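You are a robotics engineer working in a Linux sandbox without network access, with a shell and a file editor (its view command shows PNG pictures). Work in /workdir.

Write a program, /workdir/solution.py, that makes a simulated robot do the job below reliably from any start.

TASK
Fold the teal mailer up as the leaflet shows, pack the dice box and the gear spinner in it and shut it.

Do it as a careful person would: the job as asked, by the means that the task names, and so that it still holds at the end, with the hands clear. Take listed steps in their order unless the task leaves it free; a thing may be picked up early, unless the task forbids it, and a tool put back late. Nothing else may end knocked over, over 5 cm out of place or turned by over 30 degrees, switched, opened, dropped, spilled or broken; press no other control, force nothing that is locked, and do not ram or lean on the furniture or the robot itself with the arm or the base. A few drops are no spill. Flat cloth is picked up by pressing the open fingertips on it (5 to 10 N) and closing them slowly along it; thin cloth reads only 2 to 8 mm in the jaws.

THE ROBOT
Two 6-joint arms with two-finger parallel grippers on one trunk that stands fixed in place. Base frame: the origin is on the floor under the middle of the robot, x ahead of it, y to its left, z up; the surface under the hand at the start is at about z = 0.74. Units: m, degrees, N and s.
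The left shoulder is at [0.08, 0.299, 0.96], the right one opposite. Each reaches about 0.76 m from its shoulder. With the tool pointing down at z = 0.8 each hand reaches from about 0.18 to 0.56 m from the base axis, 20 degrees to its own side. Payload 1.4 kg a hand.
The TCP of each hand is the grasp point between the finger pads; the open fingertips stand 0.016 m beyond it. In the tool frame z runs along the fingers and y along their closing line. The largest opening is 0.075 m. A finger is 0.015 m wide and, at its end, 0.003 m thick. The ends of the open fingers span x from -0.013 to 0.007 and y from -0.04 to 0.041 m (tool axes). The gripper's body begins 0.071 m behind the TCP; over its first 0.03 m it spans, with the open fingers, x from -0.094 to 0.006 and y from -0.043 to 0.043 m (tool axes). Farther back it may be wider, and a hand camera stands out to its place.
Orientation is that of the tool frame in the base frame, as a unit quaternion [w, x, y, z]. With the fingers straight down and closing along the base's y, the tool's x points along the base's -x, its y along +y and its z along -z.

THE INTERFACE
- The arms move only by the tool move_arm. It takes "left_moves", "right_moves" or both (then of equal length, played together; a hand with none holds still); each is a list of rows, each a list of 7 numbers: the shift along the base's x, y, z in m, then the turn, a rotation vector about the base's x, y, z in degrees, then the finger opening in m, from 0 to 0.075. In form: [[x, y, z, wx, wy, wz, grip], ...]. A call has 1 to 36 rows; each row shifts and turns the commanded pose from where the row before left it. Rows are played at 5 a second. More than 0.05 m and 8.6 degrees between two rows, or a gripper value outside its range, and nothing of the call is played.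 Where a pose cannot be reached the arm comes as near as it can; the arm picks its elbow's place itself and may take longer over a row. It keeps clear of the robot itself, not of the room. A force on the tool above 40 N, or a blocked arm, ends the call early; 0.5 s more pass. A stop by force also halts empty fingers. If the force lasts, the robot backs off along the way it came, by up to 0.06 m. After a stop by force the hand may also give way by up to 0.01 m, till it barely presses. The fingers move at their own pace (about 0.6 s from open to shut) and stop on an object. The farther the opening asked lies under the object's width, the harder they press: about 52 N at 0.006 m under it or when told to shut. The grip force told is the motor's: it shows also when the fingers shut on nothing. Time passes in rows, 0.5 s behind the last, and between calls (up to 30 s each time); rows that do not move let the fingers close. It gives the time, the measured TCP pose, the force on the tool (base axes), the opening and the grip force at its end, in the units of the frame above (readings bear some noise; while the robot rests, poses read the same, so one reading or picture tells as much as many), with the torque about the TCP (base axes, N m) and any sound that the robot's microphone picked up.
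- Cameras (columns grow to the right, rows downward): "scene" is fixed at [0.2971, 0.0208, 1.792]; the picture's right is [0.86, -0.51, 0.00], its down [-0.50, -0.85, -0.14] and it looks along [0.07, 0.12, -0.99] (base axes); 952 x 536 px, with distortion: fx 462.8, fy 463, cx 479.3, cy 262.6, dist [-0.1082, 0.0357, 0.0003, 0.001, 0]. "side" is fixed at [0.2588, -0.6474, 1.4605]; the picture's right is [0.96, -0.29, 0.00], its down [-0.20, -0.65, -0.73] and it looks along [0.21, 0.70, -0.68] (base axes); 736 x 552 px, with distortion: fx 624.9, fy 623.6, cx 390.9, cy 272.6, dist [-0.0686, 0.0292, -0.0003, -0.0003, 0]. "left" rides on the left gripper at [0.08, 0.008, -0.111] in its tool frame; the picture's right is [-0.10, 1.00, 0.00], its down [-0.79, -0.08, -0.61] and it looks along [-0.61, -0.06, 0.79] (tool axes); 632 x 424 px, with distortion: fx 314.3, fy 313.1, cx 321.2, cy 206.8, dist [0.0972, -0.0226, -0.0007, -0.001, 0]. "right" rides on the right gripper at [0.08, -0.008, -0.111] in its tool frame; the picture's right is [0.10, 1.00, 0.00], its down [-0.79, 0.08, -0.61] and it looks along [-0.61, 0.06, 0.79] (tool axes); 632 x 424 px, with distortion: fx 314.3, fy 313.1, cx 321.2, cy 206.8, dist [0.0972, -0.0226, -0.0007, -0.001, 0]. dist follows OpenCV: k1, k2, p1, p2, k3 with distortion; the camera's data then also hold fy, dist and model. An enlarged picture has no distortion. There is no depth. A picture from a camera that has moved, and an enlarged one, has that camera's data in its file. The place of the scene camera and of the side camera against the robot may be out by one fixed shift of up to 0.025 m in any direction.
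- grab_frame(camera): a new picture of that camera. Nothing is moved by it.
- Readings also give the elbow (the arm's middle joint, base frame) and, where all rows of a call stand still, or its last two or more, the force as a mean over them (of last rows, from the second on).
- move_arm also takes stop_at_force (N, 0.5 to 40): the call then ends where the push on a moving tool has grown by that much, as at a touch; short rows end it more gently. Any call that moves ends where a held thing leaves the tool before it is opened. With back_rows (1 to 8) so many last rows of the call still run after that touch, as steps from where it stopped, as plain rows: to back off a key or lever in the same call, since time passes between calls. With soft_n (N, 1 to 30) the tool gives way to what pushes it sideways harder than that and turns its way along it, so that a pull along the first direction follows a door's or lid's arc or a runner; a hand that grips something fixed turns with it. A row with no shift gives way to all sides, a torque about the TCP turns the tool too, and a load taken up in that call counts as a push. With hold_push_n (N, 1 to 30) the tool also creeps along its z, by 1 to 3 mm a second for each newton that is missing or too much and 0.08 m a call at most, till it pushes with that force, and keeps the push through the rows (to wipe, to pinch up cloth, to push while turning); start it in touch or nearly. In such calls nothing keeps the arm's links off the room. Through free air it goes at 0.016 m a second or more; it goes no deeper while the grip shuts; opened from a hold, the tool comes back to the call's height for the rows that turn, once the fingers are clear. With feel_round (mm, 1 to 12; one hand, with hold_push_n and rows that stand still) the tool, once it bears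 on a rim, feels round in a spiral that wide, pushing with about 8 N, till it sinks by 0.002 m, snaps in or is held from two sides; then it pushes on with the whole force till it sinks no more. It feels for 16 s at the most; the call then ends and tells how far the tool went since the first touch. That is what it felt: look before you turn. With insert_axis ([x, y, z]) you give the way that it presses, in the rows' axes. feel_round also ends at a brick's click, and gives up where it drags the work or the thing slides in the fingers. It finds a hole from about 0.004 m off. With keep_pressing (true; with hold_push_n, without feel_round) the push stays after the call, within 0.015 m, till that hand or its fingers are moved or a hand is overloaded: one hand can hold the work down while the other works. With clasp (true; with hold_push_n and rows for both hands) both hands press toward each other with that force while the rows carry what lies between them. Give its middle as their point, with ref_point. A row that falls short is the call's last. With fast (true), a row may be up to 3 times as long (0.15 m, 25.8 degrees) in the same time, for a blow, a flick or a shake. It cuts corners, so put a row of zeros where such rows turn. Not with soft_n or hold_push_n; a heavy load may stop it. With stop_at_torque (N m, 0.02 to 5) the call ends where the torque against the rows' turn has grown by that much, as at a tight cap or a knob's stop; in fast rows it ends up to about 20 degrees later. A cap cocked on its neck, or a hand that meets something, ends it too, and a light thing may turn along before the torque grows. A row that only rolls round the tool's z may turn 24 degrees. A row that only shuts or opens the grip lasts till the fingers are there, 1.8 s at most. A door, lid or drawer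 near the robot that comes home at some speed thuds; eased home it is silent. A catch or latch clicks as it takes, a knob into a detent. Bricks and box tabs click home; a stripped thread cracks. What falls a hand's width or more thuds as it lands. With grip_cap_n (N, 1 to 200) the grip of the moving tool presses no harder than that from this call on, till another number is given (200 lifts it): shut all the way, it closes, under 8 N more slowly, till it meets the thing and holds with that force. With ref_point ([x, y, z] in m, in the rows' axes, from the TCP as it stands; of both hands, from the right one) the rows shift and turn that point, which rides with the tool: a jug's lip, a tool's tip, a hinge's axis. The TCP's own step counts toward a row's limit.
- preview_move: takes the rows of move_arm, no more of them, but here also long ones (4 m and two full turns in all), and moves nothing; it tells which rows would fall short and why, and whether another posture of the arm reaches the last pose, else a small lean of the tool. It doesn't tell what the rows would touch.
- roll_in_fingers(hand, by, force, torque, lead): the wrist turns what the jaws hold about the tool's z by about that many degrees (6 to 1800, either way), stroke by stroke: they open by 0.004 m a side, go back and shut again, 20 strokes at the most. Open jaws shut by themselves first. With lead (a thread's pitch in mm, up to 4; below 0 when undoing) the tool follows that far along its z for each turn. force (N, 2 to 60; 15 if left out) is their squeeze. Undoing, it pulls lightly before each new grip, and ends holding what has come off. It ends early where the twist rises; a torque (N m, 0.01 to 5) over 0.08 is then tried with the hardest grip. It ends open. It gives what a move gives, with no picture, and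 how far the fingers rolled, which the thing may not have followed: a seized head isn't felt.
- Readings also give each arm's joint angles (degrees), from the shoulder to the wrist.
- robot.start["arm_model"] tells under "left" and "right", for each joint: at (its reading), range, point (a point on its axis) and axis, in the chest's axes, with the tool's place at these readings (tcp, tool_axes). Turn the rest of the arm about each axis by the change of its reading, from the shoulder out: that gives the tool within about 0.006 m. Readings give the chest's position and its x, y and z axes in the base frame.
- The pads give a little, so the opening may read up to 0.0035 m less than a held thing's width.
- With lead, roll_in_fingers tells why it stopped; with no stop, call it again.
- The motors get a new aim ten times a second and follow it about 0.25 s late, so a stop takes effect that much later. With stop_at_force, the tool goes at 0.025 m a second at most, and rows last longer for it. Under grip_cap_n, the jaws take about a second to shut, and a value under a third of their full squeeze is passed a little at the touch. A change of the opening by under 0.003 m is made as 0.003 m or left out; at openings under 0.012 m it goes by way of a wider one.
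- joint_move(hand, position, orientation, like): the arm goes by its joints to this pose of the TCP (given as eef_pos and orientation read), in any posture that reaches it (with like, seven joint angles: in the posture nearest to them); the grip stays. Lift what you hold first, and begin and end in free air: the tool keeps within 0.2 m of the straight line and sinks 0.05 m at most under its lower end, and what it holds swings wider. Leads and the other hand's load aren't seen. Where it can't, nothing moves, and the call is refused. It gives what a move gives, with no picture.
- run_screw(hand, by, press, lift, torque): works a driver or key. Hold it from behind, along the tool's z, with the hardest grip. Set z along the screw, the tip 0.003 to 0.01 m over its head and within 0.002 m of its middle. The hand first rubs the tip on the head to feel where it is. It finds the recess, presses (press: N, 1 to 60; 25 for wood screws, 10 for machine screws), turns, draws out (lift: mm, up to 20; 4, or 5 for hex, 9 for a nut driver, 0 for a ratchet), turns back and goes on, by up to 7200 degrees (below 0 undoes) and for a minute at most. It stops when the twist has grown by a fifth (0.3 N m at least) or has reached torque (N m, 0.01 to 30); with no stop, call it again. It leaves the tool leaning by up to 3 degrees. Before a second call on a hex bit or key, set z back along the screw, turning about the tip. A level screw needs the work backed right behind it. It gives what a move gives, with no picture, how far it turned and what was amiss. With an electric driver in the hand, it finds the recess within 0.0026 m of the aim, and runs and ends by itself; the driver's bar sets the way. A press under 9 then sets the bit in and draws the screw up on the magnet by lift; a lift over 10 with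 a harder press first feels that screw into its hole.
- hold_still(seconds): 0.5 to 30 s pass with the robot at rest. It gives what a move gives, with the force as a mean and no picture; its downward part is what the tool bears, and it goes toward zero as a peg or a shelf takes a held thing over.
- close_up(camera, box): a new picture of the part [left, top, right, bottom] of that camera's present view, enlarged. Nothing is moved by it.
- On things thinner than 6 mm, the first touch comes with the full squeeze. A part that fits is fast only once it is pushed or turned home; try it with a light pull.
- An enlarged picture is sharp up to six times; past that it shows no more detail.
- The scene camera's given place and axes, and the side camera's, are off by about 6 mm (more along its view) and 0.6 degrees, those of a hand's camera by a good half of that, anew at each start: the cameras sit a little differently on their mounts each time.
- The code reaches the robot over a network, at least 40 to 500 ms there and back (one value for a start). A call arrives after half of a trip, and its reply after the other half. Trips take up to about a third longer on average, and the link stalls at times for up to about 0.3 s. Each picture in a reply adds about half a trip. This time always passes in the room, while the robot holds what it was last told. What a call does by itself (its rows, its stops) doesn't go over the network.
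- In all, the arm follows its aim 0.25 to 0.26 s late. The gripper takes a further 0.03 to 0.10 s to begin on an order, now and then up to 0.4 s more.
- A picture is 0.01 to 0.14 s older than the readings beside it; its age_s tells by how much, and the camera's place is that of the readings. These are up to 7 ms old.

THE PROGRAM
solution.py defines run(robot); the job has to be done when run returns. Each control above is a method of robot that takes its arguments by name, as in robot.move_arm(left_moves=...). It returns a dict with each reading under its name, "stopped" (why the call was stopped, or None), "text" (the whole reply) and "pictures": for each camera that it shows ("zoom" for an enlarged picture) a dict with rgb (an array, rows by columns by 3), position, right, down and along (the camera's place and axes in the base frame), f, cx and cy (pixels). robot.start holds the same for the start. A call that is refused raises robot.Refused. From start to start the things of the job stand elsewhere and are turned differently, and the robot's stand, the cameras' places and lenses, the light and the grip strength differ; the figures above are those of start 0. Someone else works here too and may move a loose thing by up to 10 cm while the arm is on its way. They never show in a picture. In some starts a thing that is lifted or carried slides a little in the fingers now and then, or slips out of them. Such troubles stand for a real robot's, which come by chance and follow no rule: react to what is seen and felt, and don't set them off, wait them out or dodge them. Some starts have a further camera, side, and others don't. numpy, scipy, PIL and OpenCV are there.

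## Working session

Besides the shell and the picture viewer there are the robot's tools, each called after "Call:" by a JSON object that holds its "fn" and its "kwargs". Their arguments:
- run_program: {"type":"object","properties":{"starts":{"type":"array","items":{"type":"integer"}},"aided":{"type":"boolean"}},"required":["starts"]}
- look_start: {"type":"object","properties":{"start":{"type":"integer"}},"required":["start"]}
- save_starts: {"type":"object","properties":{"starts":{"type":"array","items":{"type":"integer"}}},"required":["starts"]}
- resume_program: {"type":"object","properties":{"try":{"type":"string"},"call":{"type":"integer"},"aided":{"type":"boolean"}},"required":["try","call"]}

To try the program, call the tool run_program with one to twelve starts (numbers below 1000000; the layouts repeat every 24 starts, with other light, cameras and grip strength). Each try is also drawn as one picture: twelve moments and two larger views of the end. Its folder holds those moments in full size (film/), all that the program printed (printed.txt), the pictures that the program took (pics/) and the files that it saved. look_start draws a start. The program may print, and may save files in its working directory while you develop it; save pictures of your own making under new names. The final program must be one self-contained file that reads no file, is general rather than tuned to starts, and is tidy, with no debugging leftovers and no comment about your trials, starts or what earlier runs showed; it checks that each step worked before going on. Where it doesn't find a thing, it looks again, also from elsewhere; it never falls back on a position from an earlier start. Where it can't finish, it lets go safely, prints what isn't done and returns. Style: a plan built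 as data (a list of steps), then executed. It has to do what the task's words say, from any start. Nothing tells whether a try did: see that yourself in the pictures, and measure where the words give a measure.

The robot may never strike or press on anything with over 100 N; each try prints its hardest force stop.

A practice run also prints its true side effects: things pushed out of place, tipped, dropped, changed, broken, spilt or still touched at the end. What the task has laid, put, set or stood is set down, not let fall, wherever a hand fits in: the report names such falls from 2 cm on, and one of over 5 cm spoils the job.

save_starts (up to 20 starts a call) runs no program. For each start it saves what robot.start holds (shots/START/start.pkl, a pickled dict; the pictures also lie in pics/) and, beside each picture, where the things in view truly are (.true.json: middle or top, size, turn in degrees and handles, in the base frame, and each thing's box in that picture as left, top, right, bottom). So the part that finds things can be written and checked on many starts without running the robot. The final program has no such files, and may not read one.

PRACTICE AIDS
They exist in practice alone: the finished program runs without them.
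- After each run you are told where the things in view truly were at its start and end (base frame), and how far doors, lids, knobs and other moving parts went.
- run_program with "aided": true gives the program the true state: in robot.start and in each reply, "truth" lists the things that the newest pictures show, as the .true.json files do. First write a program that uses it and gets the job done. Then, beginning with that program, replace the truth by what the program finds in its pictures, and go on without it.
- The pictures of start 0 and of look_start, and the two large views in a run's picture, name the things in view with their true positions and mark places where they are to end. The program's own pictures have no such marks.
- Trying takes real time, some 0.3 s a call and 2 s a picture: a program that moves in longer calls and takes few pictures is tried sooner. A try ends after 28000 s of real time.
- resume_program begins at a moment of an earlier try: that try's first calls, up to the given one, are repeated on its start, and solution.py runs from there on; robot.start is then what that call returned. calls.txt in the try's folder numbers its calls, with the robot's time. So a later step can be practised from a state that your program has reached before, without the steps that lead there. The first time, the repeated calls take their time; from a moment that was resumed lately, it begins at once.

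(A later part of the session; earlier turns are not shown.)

```bash
cd /workdir && wc -l dev/*.py && cat dev/core.py
```

```text
   465 dev/core.py
   111 dev/dbg.py
   125 dev/dbg_old.py
   248 dev/items.py
   124 dev/job.py
    25 dev/kin.py
    39 dev/lib0.py
    26 dev/lib1.py
    49 dev/model.py
   107 dev/off.py
    85 dev/plan.py
   181 dev/see.py
   144 dev/sim.py
   511 dev/steps.py
    58 dev/vis0.py
  2298 total
import copy
from collections import namedtuple

import cv2
import numpy as np
from scipy.optimize import least_squares
from scipy.spatial.transform import Rotation, Slerp

MM = 0.001
TABLE = 0.74
CARD = 2.7 * MM
SIDES = ("left", "right")
JOINTS = [0, 1, 3, 4, 5, 6]


def turn(vector):
    """Rotation matrix of a rotation vector in degrees."""
    return Rotation.from_rotvec(np.radians(np.asarray(vector, float))).as_matrix()


def turn_of(matrix):
    """Rotation vector in degrees of a rotation matrix."""
    return np.degrees(Rotation.from_matrix(matrix).as_rotvec())


def frame(rotation=None, place=(0, 0, 0)):
    T = np.eye(4)
    if rotation is not None:
        T[:3, :3] = rotation
    T[:3, 3] = place
    return T


def inverse(T):
    return frame(T[:3, :3].T, -T[:3, :3].T @ T[:3, 3])


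def apply(T, points):
    return np.asarray(points, float) @ T[:3, :3].T + T[:3, 3]


def orthonormal(matrix):
    u, _, v = np.linalg.svd(matrix)
    return u @ v


def blend(A, B, t):
    return frame(turn(t * turn_of(B[:3, :3] @ A[:3, :3].T)) @ A[:3, :3], A[:3, 3] + t * (B[:3, 3] - A[:3, 3]))


def gap(A, B):
    """Shift (m) and turn (rad) that take pose B to pose A."""
    return np.r_[A[:3, 3] - B[:3, 3], np.radians(turn_of(A[:3, :3] @ B[:3, :3].T))]


def nudged(T, step):
    return frame(turn(np.degrees(step[3:])) @ T[:3, :3], T[:3, 3] + step[:3])


# ---------------------------------------------------------------- cameras

class View:
    """A picture with its lens and the camera's pose."""

    def __init__(self, picture, pose=None, bodies=()):
        self.rgb = picture["rgb"]
        self.f = np.array([picture["f"], picture.get("fy", picture["f"])], float)
        self.c = np.array([picture["cx"], picture["cy"]], float)
        self.dist = np.array(picture.get("dist", np.zeros(5)), float)
        told = frame(orthonormal(np.c_[picture["right"], picture["down"], picture["along"]]), picture["position"])
        self.pose = told if pose is None else pose
        self.smooth = cv2.GaussianBlur(self.rgb.astype("f4"), (0, 0), 0.7)
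        self.green = self.smooth[..., 1] - self.smooth[..., 0]
        self.teal = np.clip(self.green / (self.smooth[..., :2].sum(2) + 12) / 0.3, 0, 1)
        self.hide(bodies)

    def hide(self, bodies):
        """Leave out the picture's border and what lies behind these convex bodies."""
        free = np.zeros(self.teal.shape, "u1")
        free[4:-4, 4:-4] = 1
        for corners in bodies:
            if ((corners - self.pose[:3, 3]) @ self.pose[:3, 2]).min() > 0.01:
                cv2.fillConvexPoly(free, cv2.convexHull(self.project(corners).astype("i4")), 0)
        self.free = free.astype("f4")
        self.coarse = cv2.resize((2 * self.teal - 1) * self.free, None, fx=0.25, fy=0.25, interpolation=cv2.INTER_AREA)

    def project(self, points, pose=None):
        pose = self.pose if pose is None else pose
        d = (np.asarray(points, float) - pose[:3, 3]) @ pose[:3, :3]
        z = np.maximum(d[..., 2], 1e-3)
        x, y = d[..., 0] / z, d[..., 1] / z
        k1, k2, p1, p2, k3 = self.dist
        r2 = np.minimum(x * x + y * y, 3.0)
        k = 1 + r2 * (k1 + r2 * (k2 + r2 * k3))
        return np.stack([x * k + 2 * p1 * x * y + p2 * (r2 + 2 * x * x),
                         y * k + p1 * (r2 + 2 * y * y) + 2 * p2 * x * y], -1) * self.f + self.c

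    def on_level(self, pixels, z):
        """The points at height z that these pixels show."""
        K = np.array([[self.f[0], 0, self.c[0]], [0, self.f[1], self.c[1]], [0, 0, 1]])
        xy = cv2.undistortPoints(np.asarray(pixels, float).reshape(-1, 1, 2), K, self.dist).reshape(-1, 2)
        rays = np.c_[xy, np.ones(len(xy))] @ self.pose[:3, :3].T
        return self.pose[:3, 3] + rays * ((z - self.pose[2, 3]) / rays[:, 2:])

    def sample(self, pixels, image=None):
        pixels = np.clip(pixels, -1e4, 1e4).astype("f4")
        return cv2.remap(self.smooth if image is None else image, pixels[..., 0], pixels[..., 1],
                         cv2.INTER_LINEAR, borderValue=(np.nan,) * 3)


def edge_normals(view, points, along, outward, pose=None):
    """Pixels of edge points and the edges' outward unit normals in the picture."""
    uv = view.project(points, pose)
    t = view.project(points + along * MM, pose) - uv
    n = np.c_[-t[:, 1], t[:, 0]] / (np.linalg.norm(t, axis=1)[:, None] + 1e-9)
    side = ((view.project(points + outward * MM, pose) - uv) * n).sum(1)
    return uv, n * np.where(side < 0, -1, 1)[:, None]


def peak(score):
    """Index of each row's maximum, to a fraction, and its height."""
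    i = np.arange(len(score))
    k = np.clip(score.argmax(1), 1, score.shape[1] - 2)
    a, b, c = score[i, k - 1], score[i, k], score[i, k + 1]
    part = np.where((a > 0) & (c > 0), 0.5 * (a - c) / np.minimum(a - 2 * b + c, -1e-6), 0)
    return k + np.clip(part, -1, 1), b


def pixel_slope(view, points, normals, pose=None):
    """Pixels that the points move along their normals for each metre that they are shifted along x, y and z."""
    uv = view.project(points, pose)
    return np.stack([((view.project(points + 1e-4 * e, pose) - uv) * normals).sum(1) * 1e4 for e in np.eye(3)], 1)


FINGER_EDGES = [  # from, to (x, y beyond the pad, z in mm), number of points, outward direction
    ((5.06, 3.93, 13), (4.85, 7.29, -5), 8, (0, 1, 0)),
    ((4.99, 9.14, -13), (4.82, 19.8, -38), 10, (0, 1, 0)),
    ((1.98, 0.45, 16.17), (-5.02, 0.48, 16.14), 3, (0, -1, 0)),
    ((-10.32, 0.57, 11.98), (-21.47, 0.76, 0), 6, (0, -1, 0)),
    ((-25.09, 1.08, -4.02), (-43.5, 2.38, -24.03), 8, (0, -1, 0)),
    ((5.1, 1.0, 16.02), (5.1, 1.8, 16.02), 3, (1, 0, 1)),
]


def fit_mount(views, mount):
    """The hand camera's pose in the tool frame, from the outline of the wide open fingers."""
    points, along, outward = [], [], []
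    for sign in (1, -1):
        for a, b, n, out in FINGER_EDGES:
            flip = np.array([1, sign, 1])
            points += list((np.linspace(a, b, n) + [0, 37.5, 0]) * flip * MM)
            along += [np.subtract(b, a) * flip / np.linalg.norm(np.subtract(b, a))] * n
            outward += [np.multiply(out, flip)] * n
    points, along, outward = np.array(points), np.array(along), np.array(outward, float)
    view = views[0]
    light = np.max([v.smooth.mean(2) for v in views], 0)
    prior = np.diag(1 / np.r_[[3 * MM] * 3, [np.radians(0.3)] * 3] ** 2)
    tool = frame(None, mount[:3, 3])
    start = tool
    for reach in (22, 18, 14, 10, 8, 6, 4, 3, 3, 3):
        camera = frame(mount[:3, :3])
        local = apply(frame(tool[:3, :3], tool[:3, 3] - 2 * start[:3, 3]), np.zeros(3))
        here = (points - start[:3, 3]) @ tool[:3, :3].T + local + start[:3, 3]
        uv, n = edge_normals(view, here, along, outward, camera)
        steps = np.arange(-reach - 1, reach + 1.01, 0.5)
        profile = view.sample(uv[:, None] + steps[None, :, None] * n[:, None], light)
        k, height = peak(np.nan_to_num(profile[:, 4:] - profile[:, :-4]))
        miss = -reach + 0.5 * k
        slope = pixel_slope(view, here, n, camera)
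        J = np.c_[slope, np.cross(here - local - start[:3, 3], slope)]
        step = np.zeros(6)
        for _ in range(5):
            w = (height > 8) / (1 + ((miss - J @ step) / (reach / 6)) ** 2) / (reach / 8) ** 2
            step = np.linalg.solve(J.T @ (J * w[:, None]) + prior, J.T @ (w * miss) - prior @ gap(tool, start))
        tool = nudged(tool, step)
    seen = frame(tool[:3, :3], tool[:3, 3] - start[:3, 3] - tool[:3, :3] @ start[:3, 3])
    return inverse(seen) @ frame(mount[:3, :3]), float(np.median(np.abs(miss)))


# ---------------------------------------------------------------- the arms

class Arm:
    """Kinematics of one arm, with what has been learnt about the errors of its readings."""

    STIFFNESS = np.array([80, 80, 80, 10, 10, 10.0])
    MASSES = (1.47, 0.98, 0.47, 0.4, 0.6)
    ERROR_MEAN = np.r_[np.zeros(6), [0.05] * 6, [0.15] * 6, -0.14, [-0.04] * 5]
    ERROR_SPREAD = np.r_[0.7, 0.7, 0.7, 2, 2, 2, 0.01, 0.08, 0.15, 0.3, 0.6, 0.6, [0.1] * 6, [0.04] * 6]
    TOOL_SPREAD = np.r_[[1.5 * MM] * 3, [np.radians(0.2)] * 3]

    def __init__(self, start, side):
        model = start["arm_model"][side]
        chest = frame(orthonormal(np.array(start["chest axes"]).T), start["chest position"])
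        self.side = side
        self.q0 = np.radians(np.array(model["at"])[JOINTS])
        self.limits = np.radians(np.array(model["range"])[JOINTS])
        self.axes = np.array(model["axis"])[JOINTS] @ chest[:3, :3].T
        self.axes /= np.linalg.norm(self.axes, axis=1)[:, None]
        self.points = apply(chest, np.array(model["point"])[JOINTS])
        self.home = chest @ frame(orthonormal(np.array(model["tool_axes"]).T), model["tcp"])
        self.cross = [np.cross(np.eye(3), a) for a in self.axes]
        self.errors = self.ERROR_MEAN.copy()
        self.tool = np.zeros(6)
        self.heading = np.zeros(6)
        self.lead = np.radians(np.outer([-1, 1], [0.17, 0.6, 0.4, 0.2, 0.35, 0.25]))
        self.q = self.q0.copy()
        self.read(start)
        self.mount = inverse(self.reading) @ View(start["pictures"][side]).pose
        self.aim = self.reading
        self.goal = self.q.copy()
        self.push = np.zeros(6)
        self.load = np.zeros(6)
        self.grip = min(start[side + "_width"], 0.075)

    def chain(self, q):
        """Tool pose, joint axes and points on them."""
        R, t = np.eye(3), np.zeros(3)
        axes, points = np.empty((6, 3)), np.empty((6, 3))
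        for i, (d, K) in enumerate(zip(q - self.q0, self.cross)):
            axes[i], points[i] = R @ self.axes[i], R @ self.points[i] + t
            R = R @ (np.eye(3) + np.sin(d) * K + (1 - np.cos(d)) * K @ K)
            t = points[i] - R @ self.points[i]
        return frame(R, t) @ self.home, axes, points

    def jacobian(self, q):
        T, axes, points = self.chain(q)
        return T, np.vstack([np.cross(axes, T[:3, 3] - points).T, axes.T])

    def features(self, q, heading):
        """What each joint's error depends on: nothing, the torque that it bears, its sign, the last motion."""
        T, axes, p = self.chain(q)
        centres = np.array([(p[1] + p[2]) / 2, (p[2] + p[3]) / 2, p[4], p[5], apply(T, [-0.043, 0, -0.08])])
        torque = -np.cross(axes, T[:3, 3] - p) @ self.load[:3] - axes @ self.load[3:]
        for j in range(1, 6):
            arm = (np.array(self.MASSES[j - 1:])[:, None] * (centres[j - 1:] - p[j])).sum(0)
            torque[j] += 9.81 * (axes[j, 1] * arm[0] - axes[j, 0] * arm[1])
        return np.array([np.ones(6), torque, np.tanh(torque / 0.1), heading])

    def joint_error(self, q, heading):
        return np.radians((self.features(q, heading) * self.errors.reshape(4, 6)).sum(0))

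    def true_pose(self, q, heading):
        return self.chain(q + self.joint_error(q, heading))[0] @ nudged(np.eye(4), self.tool)

    def solve(self, T, q, steps=40):
        """Joint angles near q that put the bare chain at T, and what is left over in m."""
        weight = np.array([1, 1, 1, 0.2, 0.2, 0.2])
        for _ in range(steps):
            now, J = self.jacobian(q)
            e, J = gap(T, now) * weight, J * weight[:, None]
            if np.abs(e).max() < 2e-5:
                break
            d = np.linalg.solve(J.T @ J + 1e-4 * np.eye(6), J.T @ e)
            q = np.clip(q + d * min(1, 0.4 / (np.abs(d).max() + 1e-12)), self.limits[:, 0], self.limits[:, 1])
        return q, float(np.linalg.norm(e))

    def joints_for(self, T, q, heading):
        """The joint readings at which the tool truly is at T."""
        error = self.joint_error(q, heading)
        q, left = self.solve(T @ inverse(nudged(np.eye(4), self.tool)), q + error)
        return q - self.joint_error(q - error, heading), left

    def strain(self, q, load):
        """How far the joints have to be led for the tool to exert this force and torque."""
        return self.jacobian(q)[1].T @ load / self.STIFFNESS

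    def read(self, reply):
        w, x, y, z = reply[self.side + "_orientation"]
        self.reading = frame(Rotation.from_quat([x, y, z, w]).as_matrix(), reply[self.side + "_eef_pos"])
        q = np.radians(np.array(reply[self.side + "_joint angles"])[JOINTS])
        self.heading = np.clip(self.heading + np.degrees(q - self.q) / 0.15, -1, 1)
        self.q = q
        self.force = np.array(reply[self.side + "_force"])
        self.width = reply[self.side + "_width"]

    def slacken(self):
        """Note that the robot now aims the hand where it is."""
        self.aim, self.goal, self.push, self.load = self.reading, self.q.copy(), np.zeros(6), np.zeros(6)

    @property
    def pose(self):
        return self.true_pose(self.q, self.heading)

    def bodies(self):
        """The corners of the fingers and of the gripper's body, with a margin."""
        cuts = [[(x, self.width / MM / 2 + y, z) for x in (7, heel) for y in (-2, thick)] for z, heel, thick in ((18, -9, 5), (-13, -36, 11), (-66, -94, 34))]
        parts = [np.multiply(a + b, [1, sign, 1]) for a, b in zip(cuts, cuts[1:]) for sign in (1, -1)]
        parts.append([(x, y, z) for x in (9, -96) for y in (-62, 62) for z in (-58, -100)])
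        return [apply(self.pose, np.array(corners) * MM) for corners in parts]


def calibrate(arms, sightings, mailers):
    """Fit both arms' errors and the mailer's poses to (side, joints, heading, mailer index, tool pose on the mailer)."""
    size = 30
    n = 2 * size + 3 * len(mailers)
    spread = np.r_[np.tile(np.r_[Arm.ERROR_SPREAD, Arm.TOOL_SPREAD], 2), [0.1, 0.1, 0.3] * len(mailers)]
    noise = np.r_[[0.7 * MM] * 3, [np.radians(0.13)] * 3]
    for _ in range(4):
        now = np.r_[np.concatenate([np.r_[arms[s].errors - Arm.ERROR_MEAN, arms[s].tool] for s in SIDES]), np.zeros(n - 2 * size)]
        H, g, misses = np.diag(1 / spread ** 2), -now / spread ** 2, []
        for side, q, heading, index, seen in sightings:
            arm, at = arms[side], size * SIDES.index(side)
            T, M = arm.true_pose(q, heading), mailers[index]
            joint = arm.jacobian(q + arm.joint_error(q, heading))[1]
            J = np.zeros((6, n))
            J[:, at:at + 24] = np.hstack([joint * np.radians(f) for f in arm.features(q, heading)])
            J[:3, at + 24:at + 27] = J[3:, at + 27:at + 30] = T[:3, :3]
            k = 2 * size + 3 * index
            J[0, k] = J[1, k + 1] = J[5, k + 2] = -1
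            J[:3, k + 2] = -np.cross([0, 0, 1], T[:3, 3] - M[:3, 3])
            miss = gap(M @ seen, T)
            w = 1 / noise ** 2 / (1 + np.mean((miss / noise) ** 2) / 9) ** 0.5
            H += J.T @ (J * w[:, None])
            g += J.T @ (w * miss)
            misses.append(miss)
        step = np.linalg.solve(H, g)
        for i, side in enumerate(SIDES):
            arms[side].errors += step[size * i:size * i + 24]
            arms[side].tool += step[size * i + 24:size * i + 30]
        for i, (x, y, a) in enumerate(step[2 * size:].reshape(-1, 3)):
            mailers[i] = nudged(mailers[i], np.array([x, y, 0, 0, 0, a]))
    return np.array(misses)


class Way:
    """A waypoint: the tool's pose (None: stay), the opening, and a force to exert at a point of the tool."""

    def __init__(self, pose=None, grip=None, force=(0, 0, 0), point=(0, 0, 0.016), rows=1):
        self.pose, self.grip, self.rows = pose, grip, rows
        self.force, self.point = np.array(force, float), np.array(point, float)


class Rig:
    """Both arms, moved by true tool poses."""

    def __init__(self, robot):
        self.robot = robot
        self.arms = {side: Arm(robot.start, side) for side in SIDES}
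        self.lenses = {camera: View(robot.start["pictures"][camera]) for camera in ("scene", *SIDES)}
        self.scene = self.lenses["scene"].pose
        self.reply = robot.start
        self.adrift = False

    def call(self, name, **arguments):
        self.reply = getattr(self.robot, name)(**arguments)
        if "left_eef_pos" in self.reply:
            for arm in self.arms.values():
                arm.read(self.reply)
        return self.reply

    def look(self, camera, points=None):
        """A new picture; with points, an enlarged one of the part that holds them."""
        pose = self.arms[camera].pose @ self.arms[camera].mount if camera in SIDES else self.scene
        lens = self.lenses[camera]
        if points is not None:
            pixels = np.clip(lens.project(points, pose), 0, lens.teal.shape[::-1])
            box = [int(v) for v in (*pixels.min(0), *pixels.max(0))]
        if points is None or min(box[2] - box[0], box[3] - box[1]) < 20:
            picture = self.call("grab_frame", camera=camera)["pictures"][camera]
        else:
            picture = self.call("close_up", camera=camera, box=box)["pictures"]["zoom"]
        return View(picture, pose, [body for arm in self.arms.values() for body in arm.bodies()])

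    def rows(self, arm, poses, grips, loads):
        """Rows through true poses; each joint is led by what its friction takes."""
        rows, q, heading, before = [], arm.goal, arm.heading, (arm.aim, arm.grip, arm.push, arm.load)
        for T, grip, arm.load in zip(poses, grips, loads):
            new, left = arm.joints_for(T, q, heading)
            if left > 0.003:
                arm.aim, arm.grip, arm.push, arm.load = before
                raise Trouble(f"the {arm.side} hand cannot reach {T[:3, 3].round(3)}")
            heading = np.clip(heading + np.degrees(new - q) / 0.15, -1, 1)
            arm.push = np.clip(arm.push + 8 * (new - q), arm.lead[0], arm.lead[1])
            q = new
            rows += self.rows_to(arm, q + arm.push + arm.strain(q, arm.load), grip)
        arm.goal = q
        return rows

    def rows_to(self, arm, q, grip):
        aim = arm.chain(np.clip(q, arm.limits[:, 0], arm.limits[:, 1]))[0]
        step = gap(aim, arm.aim)
        arm.aim, arm.grip = aim, grip
        n = int(max(np.linalg.norm(step[:3]) / 0.049, np.degrees(np.linalg.norm(step[3:])) / 8.5)) + 1
        return [[float(v) for v in (*step[:3] / n, *np.degrees(step[3:]) / n, grip)]] * n

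    def play(self, rows, **options):
        n = max(len(r) for r in rows.values())
        rows = {s: r + [[0.0] * 6 + [self.arms[s].grip]] * (n - len(r)) for s, r in rows.items()}
        for i in range(0, n, 36):
            reply = self.call("move_arm", **{s + "_moves": r[i:i + 36] for s, r in rows.items()}, **options)
            self.adrift |= bool(reply["stopped"]) or "out of reach" in reply["text"]
            if reply["stopped"]:
                self.take_up(rows)
                if "left the tool" not in reply["stopped"]:
                    raise Trouble(reply["stopped"])
                return False
            for side, arm in self.arms.items():
                if f"{side} hand out of reach" in reply["text"] and np.linalg.norm(gap(arm.chain(arm.goal)[0], arm.reading)[:3]) > 4 * MM:
                    arm.slacken()
                    return False
        return True

    def take_up(self, moved):
        """A stop leaves both hands slack where they are; one that was holding the work takes up its aim again."""
        rows = {}
        for side, arm in self.arms.items():
            if side in moved:
                arm.slacken()
            else:
                arm.aim = arm.reading
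                rows[side + "_moves"] = self.rows_to(arm, arm.goal + arm.push + arm.strain(arm.goal, arm.load), arm.grip)
        if rows:
            self.call("move_arm", **rows)

    def anchor(self):
        """In free air: tell the robot outright where the hands are aimed, should its aims have drifted from these."""
        for side, arm in self.arms.items():
            if self.adrift or np.degrees(np.abs(arm.goal - arm.q)).max() > 1.5:
                x, y, z, w = Rotation.from_matrix(arm.aim[:3, :3]).as_quat().tolist()
                self.call("joint_move", hand=side, position=arm.aim[:3, 3].tolist(), orientation=[w, x, y, z], like=np.insert(np.degrees(arm.goal), 2, 0).tolist())
        self.adrift = False

    def reaches(self, side, poses):
        """Whether the hand can go through these poses, by its own joints' ranges and by the robot's word."""
        arm = self.arms[side]
        q, last, rows = arm.goal, arm.aim, []
        for T in poses:
            q, left = arm.joints_for(T, q, arm.heading)
            spare = np.degrees(np.minimum(q - arm.limits[:, 0], arm.limits[:, 1] - q))
            if left > 0.001 or spare.min() < 6 or spare[2] < 15 or (arm.chain(q)[0] @ arm.mount)[0, 3] < 0.21:
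                return False
            step, last = gap(arm.chain(q)[0], last), arm.chain(q)[0]
            rows.append([*step[:3].tolist(), *np.degrees(step[3:]).tolist(), 0.075])
        return "fall short" not in self.call("preview_move", **{side + "_moves": rows})["text"]

    def move(self, paths, speed=0.15, **options):
        """paths: for each hand a list of ways; the hands pass their waypoints together."""
        arms = {s: self.arms[s] for s in paths}
        last = {s: (a.true_pose(a.goal, a.heading), a.grip, a.load) for s, a in arms.items()}
        poses, grips, loads = ({s: [] for s in paths} for _ in range(3))
        for i in range(max(len(p) for p in paths.values())):
            ends, pivots, n = {}, {}, 1
            for s, path in paths.items():
                way = path[min(i, len(path) - 1)]
                T = last[s][0] if way.pose is None else way.pose
                load = np.r_[way.force, np.cross(T[:3, :3] @ way.point, way.force)]
                ends[s], pivots[s] = (T, last[s][1] if way.grip is None else way.grip, load), frame(None, way.point)
                step = gap(T @ pivots[s], last[s][0] @ pivots[s])
                length, angle = np.linalg.norm(step[:3]), np.linalg.norm(step[3:])
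                n = max(n, way.rows, int(max(length, 0.12 * angle) / (speed / 5) + 0.999), int(np.degrees(angle) / 7.5) + 1)
            for s, pivot in pivots.items():
                poses[s] += [blend(last[s][0] @ pivot, ends[s][0] @ pivot, k / n) @ inverse(pivot) for k in range(1, n + 1)]
                grips[s] += [ends[s][1]] * n
                loads[s] += list(np.linspace(last[s][2], ends[s][2], n + 1)[1:])
            last = ends
        return self.play({s: self.rows(arms[s], poses[s], grips[s], loads[s]) for s in paths}, **options)

    def lag(self, side):
        """How far the hand is from where it was sent."""
        arm = self.arms[side]
        return np.linalg.norm(gap(arm.chain(arm.goal)[0], arm.chain(arm.q)[0])[:3])


class Trouble(Exception):
    """A step cannot go on as it was meant to."""
```

```bash
cd /workdir && cat dev/steps.py
```

```text
# ---------------------------------------------------------------- folding

REST = at((240, -50, 130), tool(-45, 0, -10))


CORNER = (5, 0, 16)


def press_base(job, side, x, y, width, yaw=0):
    """Hold the mailer down with two fingertips, the hand leaning away toward yaw."""
    lean = tool(yaw, 0, -42)
    job.do({side: [at((x, y, 90), lean, CORNER, width), at((x, y, 12), lean, CORNER)]})
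    job.do({side: [at((x, y, 3), lean, CORNER), stay(force=(0, 0, -15), point=CORNER, rows=3)]}, 0.05)


def let_go_base(job, side, yaw=0, away=0):
    lean, place = tool(yaw, 0, -42), job.where(side, CORNER) * [1, 1, 0]
    job.do({side: [stay(point=CORNER), at(place + [0, 0, 12], lean, CORNER), at(place + [*away * np.array(cos_sin(yaw)), 85], lean, CORNER), REST]})


def clamp(job, side, way, thickness=2.7):
    """Go astride the card and shut the fingers on it."""
    job.do({side: [way, stay(rows=2), stay(0, rows=5)]}, 0.08)
    if not thickness / 4 < job.arms[HAND[side]].width / MM < thickness + 3 or job.lag(HAND[side]) > 9 * MM:
        raise Trouble(f"the {HAND[side]} hand has missed the card")


def pinch_up(job, side, edge, outward, upright, roll=24):
    """Pinch a flat flap between its edge and the card behind its crease, and tip it up a little."""
    edge, outward = np.array([*edge, 0.0]), np.array([*outward, 0.0])
    axis = np.cross(outward, [0, 0, 1])
    sign, low = np.sign(upright[:, 1] @ outward), -1 if abs(upright[2, 0]) < 0.05 else 5
    level, outer, middle = turn(-3.5 * axis) @ upright, (low, 37.5 * sign, 16), (low, -8 * sign, 16)
    start = edge + 4 * outward
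    job.do({side: [at(start + [0, 0, 60], level, outer, 75), at(start + [0, 0, 8], level, outer)]})
    job.do({side: [at(start + [0, 0, 1], level, outer), stay(force=(0, 0, -19), point=middle, rows=4)]}, 0.05)
    job.do({side: [stay(45, (0, 0, -19), middle, 5)]}, grip_cap_n=12)
    inner = (low, -sign * (job.arms[HAND[side]].width / MM / 2 + 1.5), 16)
    place = job.where(side, inner) * [1, 1, 0] + [0, 0, 2] - 3 * outward
    raised = turn(roll * axis) @ upright
    job.do({side: [at(place, raised, inner, force=(0, 0, -19), rows=4)]}, 0.2)
    job.do({side: [stay(point=inner), at(place + [0, 0, 25], raised, inner, rows=2), stay(75), at(start + [0, 0, 50], upright, outer)]}, grip_cap_n=200)


def slip_under(job, side, start, end, rotation, pad):
    """Feel for the table with the lower finger, then slide it under a tipped flap, just clear of the table lest it dig in."""
    job.do({side: [at((*start, 10), rotation, pad)]})
    job.do({side: [at((*start, 2), rotation, pad), stay(force=(0, 0, -4), point=pad, rows=2)]}, 0.05)
    z = job.where(side, pad)[2] + 2.2
    job.note(f"table at {z - 2.2:.1f}")
    job.do({side: [at((*start, z), rotation, pad, rows=2), at((*end, z), rotation, pad)]}, 0.04)
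    job.note(f"under {job.where(side, pad).round(1)}")


def drag(job, tracks):
    """Slide what lies under the shut fingertips of one or both hands along tracks in the base frame."""
    down, along, up = {}, {}, {}
    for side, track in tracks.items():
        track = np.array(track) / MM
        back = (job.arms[HAND[side]].points[0] / MM - track)[:, :2]
        far = np.linalg.norm(back, axis=1).max()
        clear_of_trunk = np.arccos(np.clip((240 - track[:, 0].min()) / 130, -1, 0.2))
        yaw = np.clip(np.arctan2(back[3, 1], back[3, 0]), -clear_of_trunk, clear_of_trunk)
        lean = tool(np.degrees(yaw), 0, -np.clip((far - 400) / 4.5, 15, 42))
        ahead = np.gradient(track, axis=0)
        ahead /= np.linalg.norm(ahead, axis=1)[:, None] + 1
        down[HAND[side]] = [at(track[0] + [0, 0, z], lean, CORNER, 0) for z in (70, 10)]
        along[HAND[side]] = [at(track[0], lean, CORNER), stay(force=(0, 0, -9), point=CORNER, rows=2)]
        along[HAND[side]] += [at(p, lean, CORNER, force=4 * a - [0, 0, 9]) for p, a in zip(track[1:], ahead[1:])]
        up[HAND[side]] = [stay(point=CORNER, rows=2), at(track[-1] + [0, 0, 70], lean, CORNER)]
    job.move(down, 0.2)
    job.move(along, 0.08)
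    job.move(up)


def stage(side, x, y, skew):
    """A pose of the mailer with its lid away from the robot, but for a skew toward this side."""
    return lying(x, -side * y, -90 - side * skew)


def off_stage(job):
    """The shift and the turn that the flat blank lacks for its back wall to be folded."""
    miss = gap(stage(job.lead, 0.385, 0.045, 31), job.pose)
    return miss[:2], np.degrees(miss[5])


def arrange(job, side):
    """Shift or swivel the flat blank toward its place. The fingertips slip a little, so they go a little farther."""
    shift, angle = off_stage(job)
    x, y = job.pose[:2, 3]
    if abs(angle) > 20:
        shift = np.zeros(2) if 0.33 < x < 0.45 and abs(y) < 0.08 else np.array([0.42 - x, -y])
    length = np.linalg.norm(shift)
    if length > (0.012 if abs(angle) < 8 else 0.03):
        spots = {1 if 2 * y + shift[1] < 0 else -1: np.zeros(2)}
        target = nudged(job.pose, np.r_[shift, 0, 0, 0, 0] * min(1.2 + 0.01 / length, 0.12 / length))
    else:
        angle = np.clip(1.25 * angle + 5 * np.sign(angle), -70, 70)
        right = 95 * MM * np.array(cos_sin(-90 - yaw_of(job.pose) - angle / 2))
        spots, target = {1: right, -1: -right}, job.pose @ frame(turn([0, 0, angle]))
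    drag(job, {s: [apply(blend(job.pose, target, t), [*spot, CARD]) for t in np.linspace(0, 1, 7)] for s, spot in spots.items()})
    job.stand_back()
    job.pose = search_mailer(job.look("scene"), blend(job.pose, target, 0.8), job.angles, range(-32, 33, 4))[0]


def tip_wing(job, side):
    pinch_up(job, side, (123.5, 172), (1, 0), tool(-90, 0, -10), 18)


def tip_front(job, side):
    pinch_up(job, side, (30, -112.2), (0, -1), tool(0, 0, -20), 20)


def tip_side(job, side):
    pinch_up(job, side, (209.6, -24), (1, 0), tool(-90, 0, -18), 24)


WING_GRIP = (90, 168, 1.3), turn([0, 0, 20]) @ turn([0, 90, 0]) @ tool(-90)


def raise_back(job, side):
    press_base(job, -side, 5, -36, 55, -65)
    spatula, lower = turn([0, 0, 20]) @ turn([0, 65, 0]) @ tool(-90), (-1, -15, 16)
    job.do({side: [at((150, 188, 30), spatula, lower, 30)]})
    slip_under(job, side, (135, 184), (90, 168), spatula, lower)
    clamp(job, side, at(*WING_GRIP, grip=0, rows=5, on=folded("right wing", back=3, lid=2, wing=22)))
    job.note("shut")

    def swing(angle, along=0, down=0):
        c, s = cos_sin(angle)
        way = at(*WING_GRIP, on=folded("right wing", back=angle, lid=np.interp(angle, [0, 90, 115, 145], [2, 0, -10, -35]), wing=np.interp(angle, [20, 60], [22, 0])))
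        way.force = along * np.array([0, -s, c]) - [0, 0, down]
        way.point = inverse(way.pose)[:3] @ folded("back", back=angle) @ [0.057, 0.1125, 0, 1]
        return way

    job.do({side: [swing(a, a / 30) for a in (*range(10, 91, 10), 75, 60, 48)]}, 0.08)
    job.note("half")
    let_go_base(job, -side, -65)
    job.pose = stage(side, 0.435, -0.02, 24)
    job.do({side: [swing(50)]}, 0.08)
    job.note("carried")
    press_base(job, -side, 5, -36, 55, -65)
    job.do({side: [swing(a, a / 30) for a in range(60, 101, 10)] + [swing(114, 3, 4)]}, 0.08)
    job.note("117")
    let_go_base(job, -side, -65, 50)
    job.note("free")
    job.do({side: [swing(a, 0, 8) for a in (130, 145)]}, 0.08)
    job.call("hold_still", seconds=5)
    job.note("over")
    job.do({side: [swing(a, 0, (a - 80) / 15) for a in range(130, 79, -10)]}, 0.1)
    job.note("back")
    job.pose = stage(side, 0.44, 0, 0)
    job.do({side: [swing(80)]}, 0.08)
    job.note("there")
    job.do({side: [stay(40, rows=3), at((150, 190, 1.3), WING_GRIP[1], on=folded("lid", back=80)), at((220, 20, 130), tool(-20, 0, -50)), REST]})
    job.note("done")


class Push:
    """A fingertip that turns a flap about its crease, pushing square to it with as much force as it takes."""

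    def __init__(self, job, side, name, spot, rotation, point, **angles):
        self.job, self.side, self.point, self.force = job, side, point, 2.0
        self.rotation = rotation if callable(rotation) else lambda angle: rotation
        flat = job.panel(side, name, **{**angles, name.replace(" ", "_"): 0})
        hinge, axis = crease_line(full(name))
        self.axis, self.normal = flat[:3, :3] @ axis, flat[:3, 2]
        spot = np.multiply([*spot, 0], MM)
        hinge = hinge + axis * (axis @ (spot - hinge))
        self.hinge, self.lever = apply(flat, hinge) / MM, flat[:3, :3] @ (spot - hinge) / MM

    def way(self, angle, force=0):
        place = self.hinge + turn(self.axis * angle) @ self.lever
        return at(place, self.rotation(angle), self.point, force=force * turn(self.axis * (angle - 12)) @ self.normal)

    def felt(self):
        """The flap's angle, from where the fingertip is."""
        arm = self.job.where(self.side, self.point) - self.hinge
        return (np.degrees(np.arctan2(np.cross(self.lever, arm) @ self.axis, self.lever @ arm)) + 90) % 360 - 90

    def to(self, end, most=9, step=18):
        angle = self.felt()
        for _ in range(int((end - angle) / step) + 5):
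            goal = min(angle + step, end)
            self.job.do({self.side: [self.way((angle + goal) / 2, self.force), self.way(goal, self.force)]}, 0.08)
            before, angle = angle, self.felt()
            self.job.trace(self, goal, angle)
            if angle > end - 3 or (self.force >= most and angle < before + 2):
                break
            self.force = float(np.clip(self.force + 0.15 * (goal - angle), 1, most))
        return angle

    def ease(self, end):
        """The ways that let the flap spring back slowly."""
        start = self.felt()
        return [self.way(start + t * (end - start), self.force * max(0, 1 - 1.3 * t)) for t in np.linspace(0.2, 1, 5)]


def raise_front(job, side):
    scoop, pad = tool(22, 42), (-1, 13, 16)
    job.do({side: [at((26, -128, 25), scoop, pad, 26)]})
    press_base(job, -side, 14, 24, 0)
    slip_under(job, side, (26, -121), (26, -102), scoop, pad)
    push = Push(job, side, "front", (26, -99), lambda angle: tool(22, np.interp(angle, [70, 130], [42, 52])), pad)
    push.to(146, 7)
    job.call("hold_still", seconds=10)
    job.note("over")
    job.do({side: push.ease(72) + [at((30, -92, 75), scoop, pad), at((30, -120, 110), tool(0, 20), pad), REST]}, 0.12)
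    let_go_base(job, -side)
    job.note("done")


def fold_ear(job, side, end):
    """Push the ear at the back (end 1) or front (end -1) round, low down; it springs back to about square."""
    if end > 0:
        lean = turning([15, 90, 160], [tool(-100, -46), tool(-105, -46), tool(-135, -46)])
    else:
        lean = turning([15, 75, 160], [turn([22, 0, 0]) @ tool(0, 0, -44), tool(10, 0, -44), tool(32, 0, -44)])
    first = lean(0)
    push = Push(job, side, "back ear" if end > 0 else "front ear", (118, 65.5 * end), lean, TIP)
    behind = push.hinge + push.lever - 17 * push.normal * [1, 1, 0]
    job.do({side: [at(behind + [35, 0, 70], first, grip=0), at(behind + [35, 0, 10], first), at(behind, first)]})
    job.note("behind")
    push.to(164, 4, 24)
    job.call("hold_still", seconds=2)
    job.note("round")
    job.do({side: push.ease(60) + [at((135, 25 * end, 25), lean(75)), at((175, 10 * end, 90), lean(75))]}, 0.12)
    job.note("eased")


def front_grip(angle, height=46, **more):
    """The fingers astride the front wall, the hand leaning to its own side."""
    return at((30, -51.5 - height, 1.35), turn([90, 0, 0]) @ tool(0, 0, -40), on=folded("front", front=angle), **more)


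WORKPLACE = stage(1, 0.417, 0, 0)


def carry(job, side):
    """Slide the mailer to where both hands reach all of it, by its front wall."""
    now = job.angle("front")
    job.do({side: [front_grip(now, 110, grip=45), front_grip(now, 70)]})
    clamp(job, side, front_grip(now))
    job.pose = WORKPLACE
    job.do({side: [front_grip(now)]}, 0.08)
    job.do({side: [stay(45, rows=3), front_grip(now, 110), REST]})
    job.note("carried")


def fold_ears(job, side):
    press_base(job, -side, 10, 0, 40)
    for end in (1, -1):
        fold_ear(job, side, end)
    job.do({side: [REST]})
    let_go_base(job, -side)
    job.note("ears")


def on_wall(outer, top, inner, reach, y=-10):
    """A spot on the outside of the inner wall and the way into the wall, with the side's creases at these angles."""
    wall = folded("inner", outer=outer, top=top, inner=inner)
    return apply(wall, np.array([reach, y, 0]) * MM) / MM, wall[:3, 2]


def raise_side(job, side, hold):
    if job.angle("outer", side) > 35:
        return hold()
    scoop, pad = tool(-90, -42, -10), (-1, -39, 16)
    job.do({side: [at((228, -22, 30), scoop, pad, 75)]})
    hold()
    slip_under(job, side, (219, -22), (200, -22), scoop, pad)
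    arc = [on_wall(a, 0, 0, reach, y) for a, reach, y in ((12, 194, -18), (25, 185, -10), (40, 165, -5), (50, 138, 0))]
    job.do({side: [at(spot, scoop, pad, force=1.5 * inward) for spot, inward in arc]}, 0.1)
    job.note("up")
    push = Push(job, side, "outer", (138, 0), scoop, pad)
    push.to(104, 8, 14)
    job.call("hold_still", seconds=3)
    job.note("stop")
    job.do({side: push.ease(45) + [at((175, -10, 115), scoop, pad)]}, 0.12)
    job.note("rest")


def ear_grip(angle, out=0, **more):
    """The fingers astride the back ear, leaning away from the lid."""
    way = at((111 + 0.6 * out, 85 + 0.8 * out, 1.35), turn([-90, 0, 0]) @ tool(0, 0, -38), on=folded("back ear", back=angle, back_ear=90), **more)
    if way.force.any():
        way.point = apply(inverse(way.pose), np.array([80, 41, 0]) * MM)
    return way


def hold_back(job, side):
    """Set the back wall upright by its ear and hold the mailer down there."""
    now = job.angle("back")
    job.do({side: [ear_grip(now, 80, grip=40), ear_grip(now, 35)]})
    clamp(job, side, ear_grip(now))
    job.do({side: [ear_grip(angle, force=(0, 0, -force)) for angle, force in zip(np.linspace(now, 86, 4), (3, 6, 9, 12))]}, 0.05)
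    job.angles["back"] = 86
    job.note("back held")


def let_go_back(job, side):
    job.do({side: [stay(rows=2), stay(30, rows=3), ear_grip(86, 70), REST]})


def shut_front(job, side):
    lean = tool(-45, 0, -33)
    push = Push(job, side, "front", (40, -95), lean, TIP)
    start = job.angle("front") - 15
    job.do({side: [at((60, -88, 90), lean, grip=0), push.way(start)]})
    push.to(100, 4)
    job.do({side: push.ease(65) + [at((70, -85, 100), lean)]}, 0.1)
    job.note("front shut")


def roll_side(job, side):
    def pusher(angles, force, reach=191):
        spot, inward = on_wall(*angles, reach)
        return at(spot, tool(-90, -42, -20), (-1, 39, 16), 75, force * inward)

    def pinch(angles, height, force, reach=195):
        (x, y, z), inward = on_wall(*angles, reach)
        width = np.hypot(85 - x, z - height)
        lean = np.degrees(np.arctan2(z - height, 85 - x))
        return at((x, y, z), tool(-90, -lean, -25), (-1, width / 2 + 1.5, 16), width, force * inward)

    steps = ((88, 62, 25), 38), ((90, 75, 28), 35), ((90, 88, 35), 30), ((90, 90, 50), 26), ((90, 90, 65), 21), ((90, 90, 80), 18)
    if job.angle("top", side) + job.angle("inner", side) < 50:
        job.do({side: [at((215, -10, 130), tool(-90, -42, -20), (-1, 39, 16), 75), pusher((37, 0, 0), 0)]})
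        job.do({side: [pusher(a, 1.5) for a in ((45, 5, 10), (60, 12, 15), (75, 15, 18), (85, 20, 20))]}, 0.1)
        job.note("again")
        job.do({side: [pusher(a, 2.5) for a in ((85, 40, 22), (85, 55, 22))]}, 0.08)
    else:
        def outer_finger(x, z, force=0):
            return at((x, -10, z), tool(-90, -52, -20), (-1, -39, 16), 75, (-force, 0, 0))

        job.do({side: [outer_finger(160, 100), outer_finger(145, 30)]})
        job.do({side: [outer_finger(122, 30, 1), outer_finger(105, 36, 3), outer_finger(86, 40, 4), stay(force=(-4, 0, 0), rows=2)]}, 0.06)
    job.note("bent")
    for angles, height in steps:
        job.do({side: [pinch(angles, height, 2)]}, 0.05)
        job.note(f"rolled{sum(angles)}")
    seat_side(job, side)


def seat_side(job, side):
    """Squeeze the rolled wall, rocking the hand to lift its tab over the floor, and draw the tab down into its slot."""
    def astride(z, roll=0, **more):
        return at((79.85, -10, z), tool(-90, roll, -25), **more)

    for _ in range(4):
        job.do({side: [astride(19, -12, grip=0, rows=6), astride(19, rows=3)]})
        job.note("shut")
        if 6 < job.arms[HAND[side]].width / MM < 12:
            break
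        job.do({side: [astride(19, 6, grip=26, rows=5)]})
    else:
        raise Trouble(f"the {HAND[side]} wall does not roll in")
    job.do({side: [stay(rows=3), astride(13, force=(0, 0, -12), rows=8), stay(force=(0, 0, -12), rows=2)]}, grip_cap_n=8)
    job.note("slid")
    job.do({side: [stay(rows=2), stay(35, rows=3), at((79.85, -30, 100), tool(-90, 0, -25)), REST]}, grip_cap_n=200)
    job.note("side")


def click_side(job, side):
    """Press on the inner edge of the wall's top, which drives the tab into its slot."""
    lean = tool(0, 10, 6)
    job.do({side: [at((76, -25, 100), lean, grip=0), at((76, -10, 72), lean)]})
    job.do({side: [at((76, -10, 63), lean), stay(force=(0, 0, -10), rows=4)]}, 0.05)
    job.note("pressed")
    job.do({side: [stay(rows=2), at((76, -20, 100), lean), REST]})


def side_grip(out=0, **more):
    return at((79.85, -14 - 0.25 * out, 42 + out), tool(-90, 0, -42), **more)


def hold_side(job, side):
    job.do({side: [side_grip(50, grip=35)]})
    clamp(job, side, side_grip(), 9.4)
    job.do({side: [stay(force=(0, 0, -13), rows=2)]})
    job.note("side held")


def let_go_side(job, side):
    job.do({side: [stay(rows=2), stay(35, rows=3), side_grip(50), REST]})


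def first_side(job, side):
    raise_side(job, side, lambda: press_base(job, -side, 25, 0, 0))
    shut_front(job, side)
    let_go_base(job, -side)
    hold_back(job, -side)
    roll_side(job, side)
    let_go_back(job, -side)
    click_side(job, side)


def second_side(job, side):
    raise_side(job, side, lambda: hold_side(job, -side))
    roll_side(job, side)
    let_go_side(job, -side)
    click_side(job, side)


def twist_wing(job, side):
    """Take the wing by its faces and turn it about its crease."""
    def grip(angle, out=0, **more):
        return at((100 + 0.75 * out, 170 + 0.65 * out, 1.35), turn([-90, 0, 0]) @ tool(0, 0, -50), on=job.panel(side, "wing", wing=angle), **more)

    now = job.angle("wing", side) + 15
    job.do({side: [grip(now, 90, grip=40), grip(now, 40)]})
    clamp(job, side, grip(now))
    job.note("gripped")
    job.do({side: [grip(angle) for angle in np.linspace(now, 112, 7)[1:]]})
    job.note("twisted")
    job.do({side: [grip(angle) for angle in (95, 78, 62)] + [stay(35, rows=3), grip(62, 60)]})
    job.note("let go")


def flatten_wing(job, side):
    """Sweep the wing on with the front finger while the other one comes to back the lid, and squeeze it flat."""
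    tilt = job.panel(side, "lid") @ inverse(folded("lid", back=90))
    lean = tool(0, 0, -70)

    def sweep(angle, reach=40, force=0):
        c, s = cos_sin(angle)
        width = np.interp(angle, [60, 85, 105, 120, 140, 160], [40, 58, 48, 38, 27, 14])
        return at((72.1 + reach * c, 51.5 - reach * s, 118), lean, (-1, width / 2 + 1.5, 16), width, (-force, 0, 0), on=tilt)

    job.do({side: [sweep(45, 90), sweep(35, 45)]})
    job.note("behind")
    job.do({side: [sweep(angle, force=1.5) for angle in range(60, 166, 15)]}, 0.06)
    job.note("round")
    job.do({side: [at((34, 50, 118), lean, grip=0, rows=4, on=tilt)]})
    job.call("hold_still", seconds=3)
    job.note("flat")
    job.do({side: [sweep(angle) for angle in range(160, 69, -15)] + [sweep(45, 80), REST]}, 0.1)
    job.note("wing")


def twist_tuck(job, side):
    def grip(lid, tuck, out=0, **more):
        return at((15 + 0.7 * out, 243 + 0.7 * out, 1.35), turn([-90, 0, 0]) @ tool(0, 0, -46), on=job.panel(side, "tuck", lid=lid, tuck=tuck), **more)

    lid, now = job.angle("lid"), job.angle("tuck") + 15
    job.do({side: [grip(lid, now, 100, grip=45), grip(lid, now, 45)]})
    clamp(job, side, grip(lid, now))
    job.note("gripped")
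    job.do({side: [grip(*angles) for angles in np.linspace((lid, now), (-48, 115), 8)[1:]]})
    job.call("hold_still", seconds=5)
    job.note("twisted")
    job.do({side: [grip(*angles) for angles in np.linspace((-48, 115), (-5, 62), 5)[1:]] + [stay(35, rows=3), grip(-5, 62, 70), REST]})
    job.note("tuck")


def press_side(job, side):
    """Hold the mailer down on the top of a side wall, clear of the lid's way."""
    lean = tool(0, 0, -62)
    job.do({side: [at((120, -5, 95), lean, CORNER, 55), at((81.5, -5, 72), lean, CORNER)]})
    job.do({side: [at((81.5, -5, 64), lean, CORNER), stay(force=(0, 0, -14), point=CORNER, rows=3)]}, 0.05)
    job.note("side pressed")


def close_lid(job, side):
    """With a fingertip on the tuck and the other on the lid, bend the tuck in and lead it behind the front wall."""
    def astride(lid, tuck, on_tuck, on_lid, near=28, slack=0):
        flap, top = job.panel(side, "tuck", lid=lid, tuck=tuck), job.panel(side, "lid", lid=lid)
        roll = max(5, lid + tuck / 2 - 90)
        across, depth = near * np.array(cos_sin(lid + tuck - 90 - roll))
        width = across + max(depth, 0) * np.tan(np.radians(max(lid - roll, 0))) + slack
        spot = apply(flap, np.array([0, 212.1 + near, 0]) * MM) / MM
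        return at(spot, turn([roll, 0, 0]) @ tool(0, 0, -40), (3, width / 2 + 1, 16), width, on_tuck * flap[:3, 2] + on_lid * top[:3, 2])

    def pressing(lid, force):
        top = job.panel(side, "lid", lid=lid)
        return at(apply(top, np.array([0, 186, 0]) * MM) / MM, tool(0, 15, -40), (3, -31, 16), 60, force * top[:3, 2])

    lid, tuck = job.angle("lid"), job.angle("tuck")
    first = astride(lid, tuck - 12, 0, 0, slack=20)
    job.do({side: [at((130, -10, 220), tool(0, 8, -40), grip=40), Way(frame(None, (0, 0, 0.04)) @ first.pose, first.grip)]})
    job.do({side: [first]}, 0.08)
    job.note("above")
    for step in ((lid + 8, tuck + 5, 1, 0, 28, 15), (6, 78, 2, 0, 28, 8), (18, 88, 2.5, 0.7), (30, 97, 2.5, 1.5), (42, 107, 2.5, 2), (50, 113, 3, 2.5), (59, 113, 3, 2.5), (67, 110, 3, 3), (73, 104, 2, 3)):
        job.do({side: [astride(*step)]}, 0.05)
        job.note(f"lid{step[0]:.0f}")
    for step in ((76, 3), (83, 5), (90, 8), (90, 14)):
        job.do({side: [pressing(*step)]}, 0.05)
        job.note(f"press{step[1]:.0f}")
    job.do({side: [stay(rows=2), at((30, -30, 130), tool(0, 15, -40)), REST]})
    job.note("closed")


def fold_wing(job, side):
    hold_side(job, -side)
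    twist_wing(job, side)
    flatten_wing(job, side)
    let_go_side(job, -side)


def fold_tuck(job, side):
    hold_side(job, -side)
    twist_tuck(job, side)
    let_go_side(job, -side)


def shut(job, side):
    press_side(job, -side)
    close_lid(job, side)
    job.do({-side: [stay(point=CORNER, rows=2), at((130, -5, 100), tool(0, 0, -62)), REST]})
```

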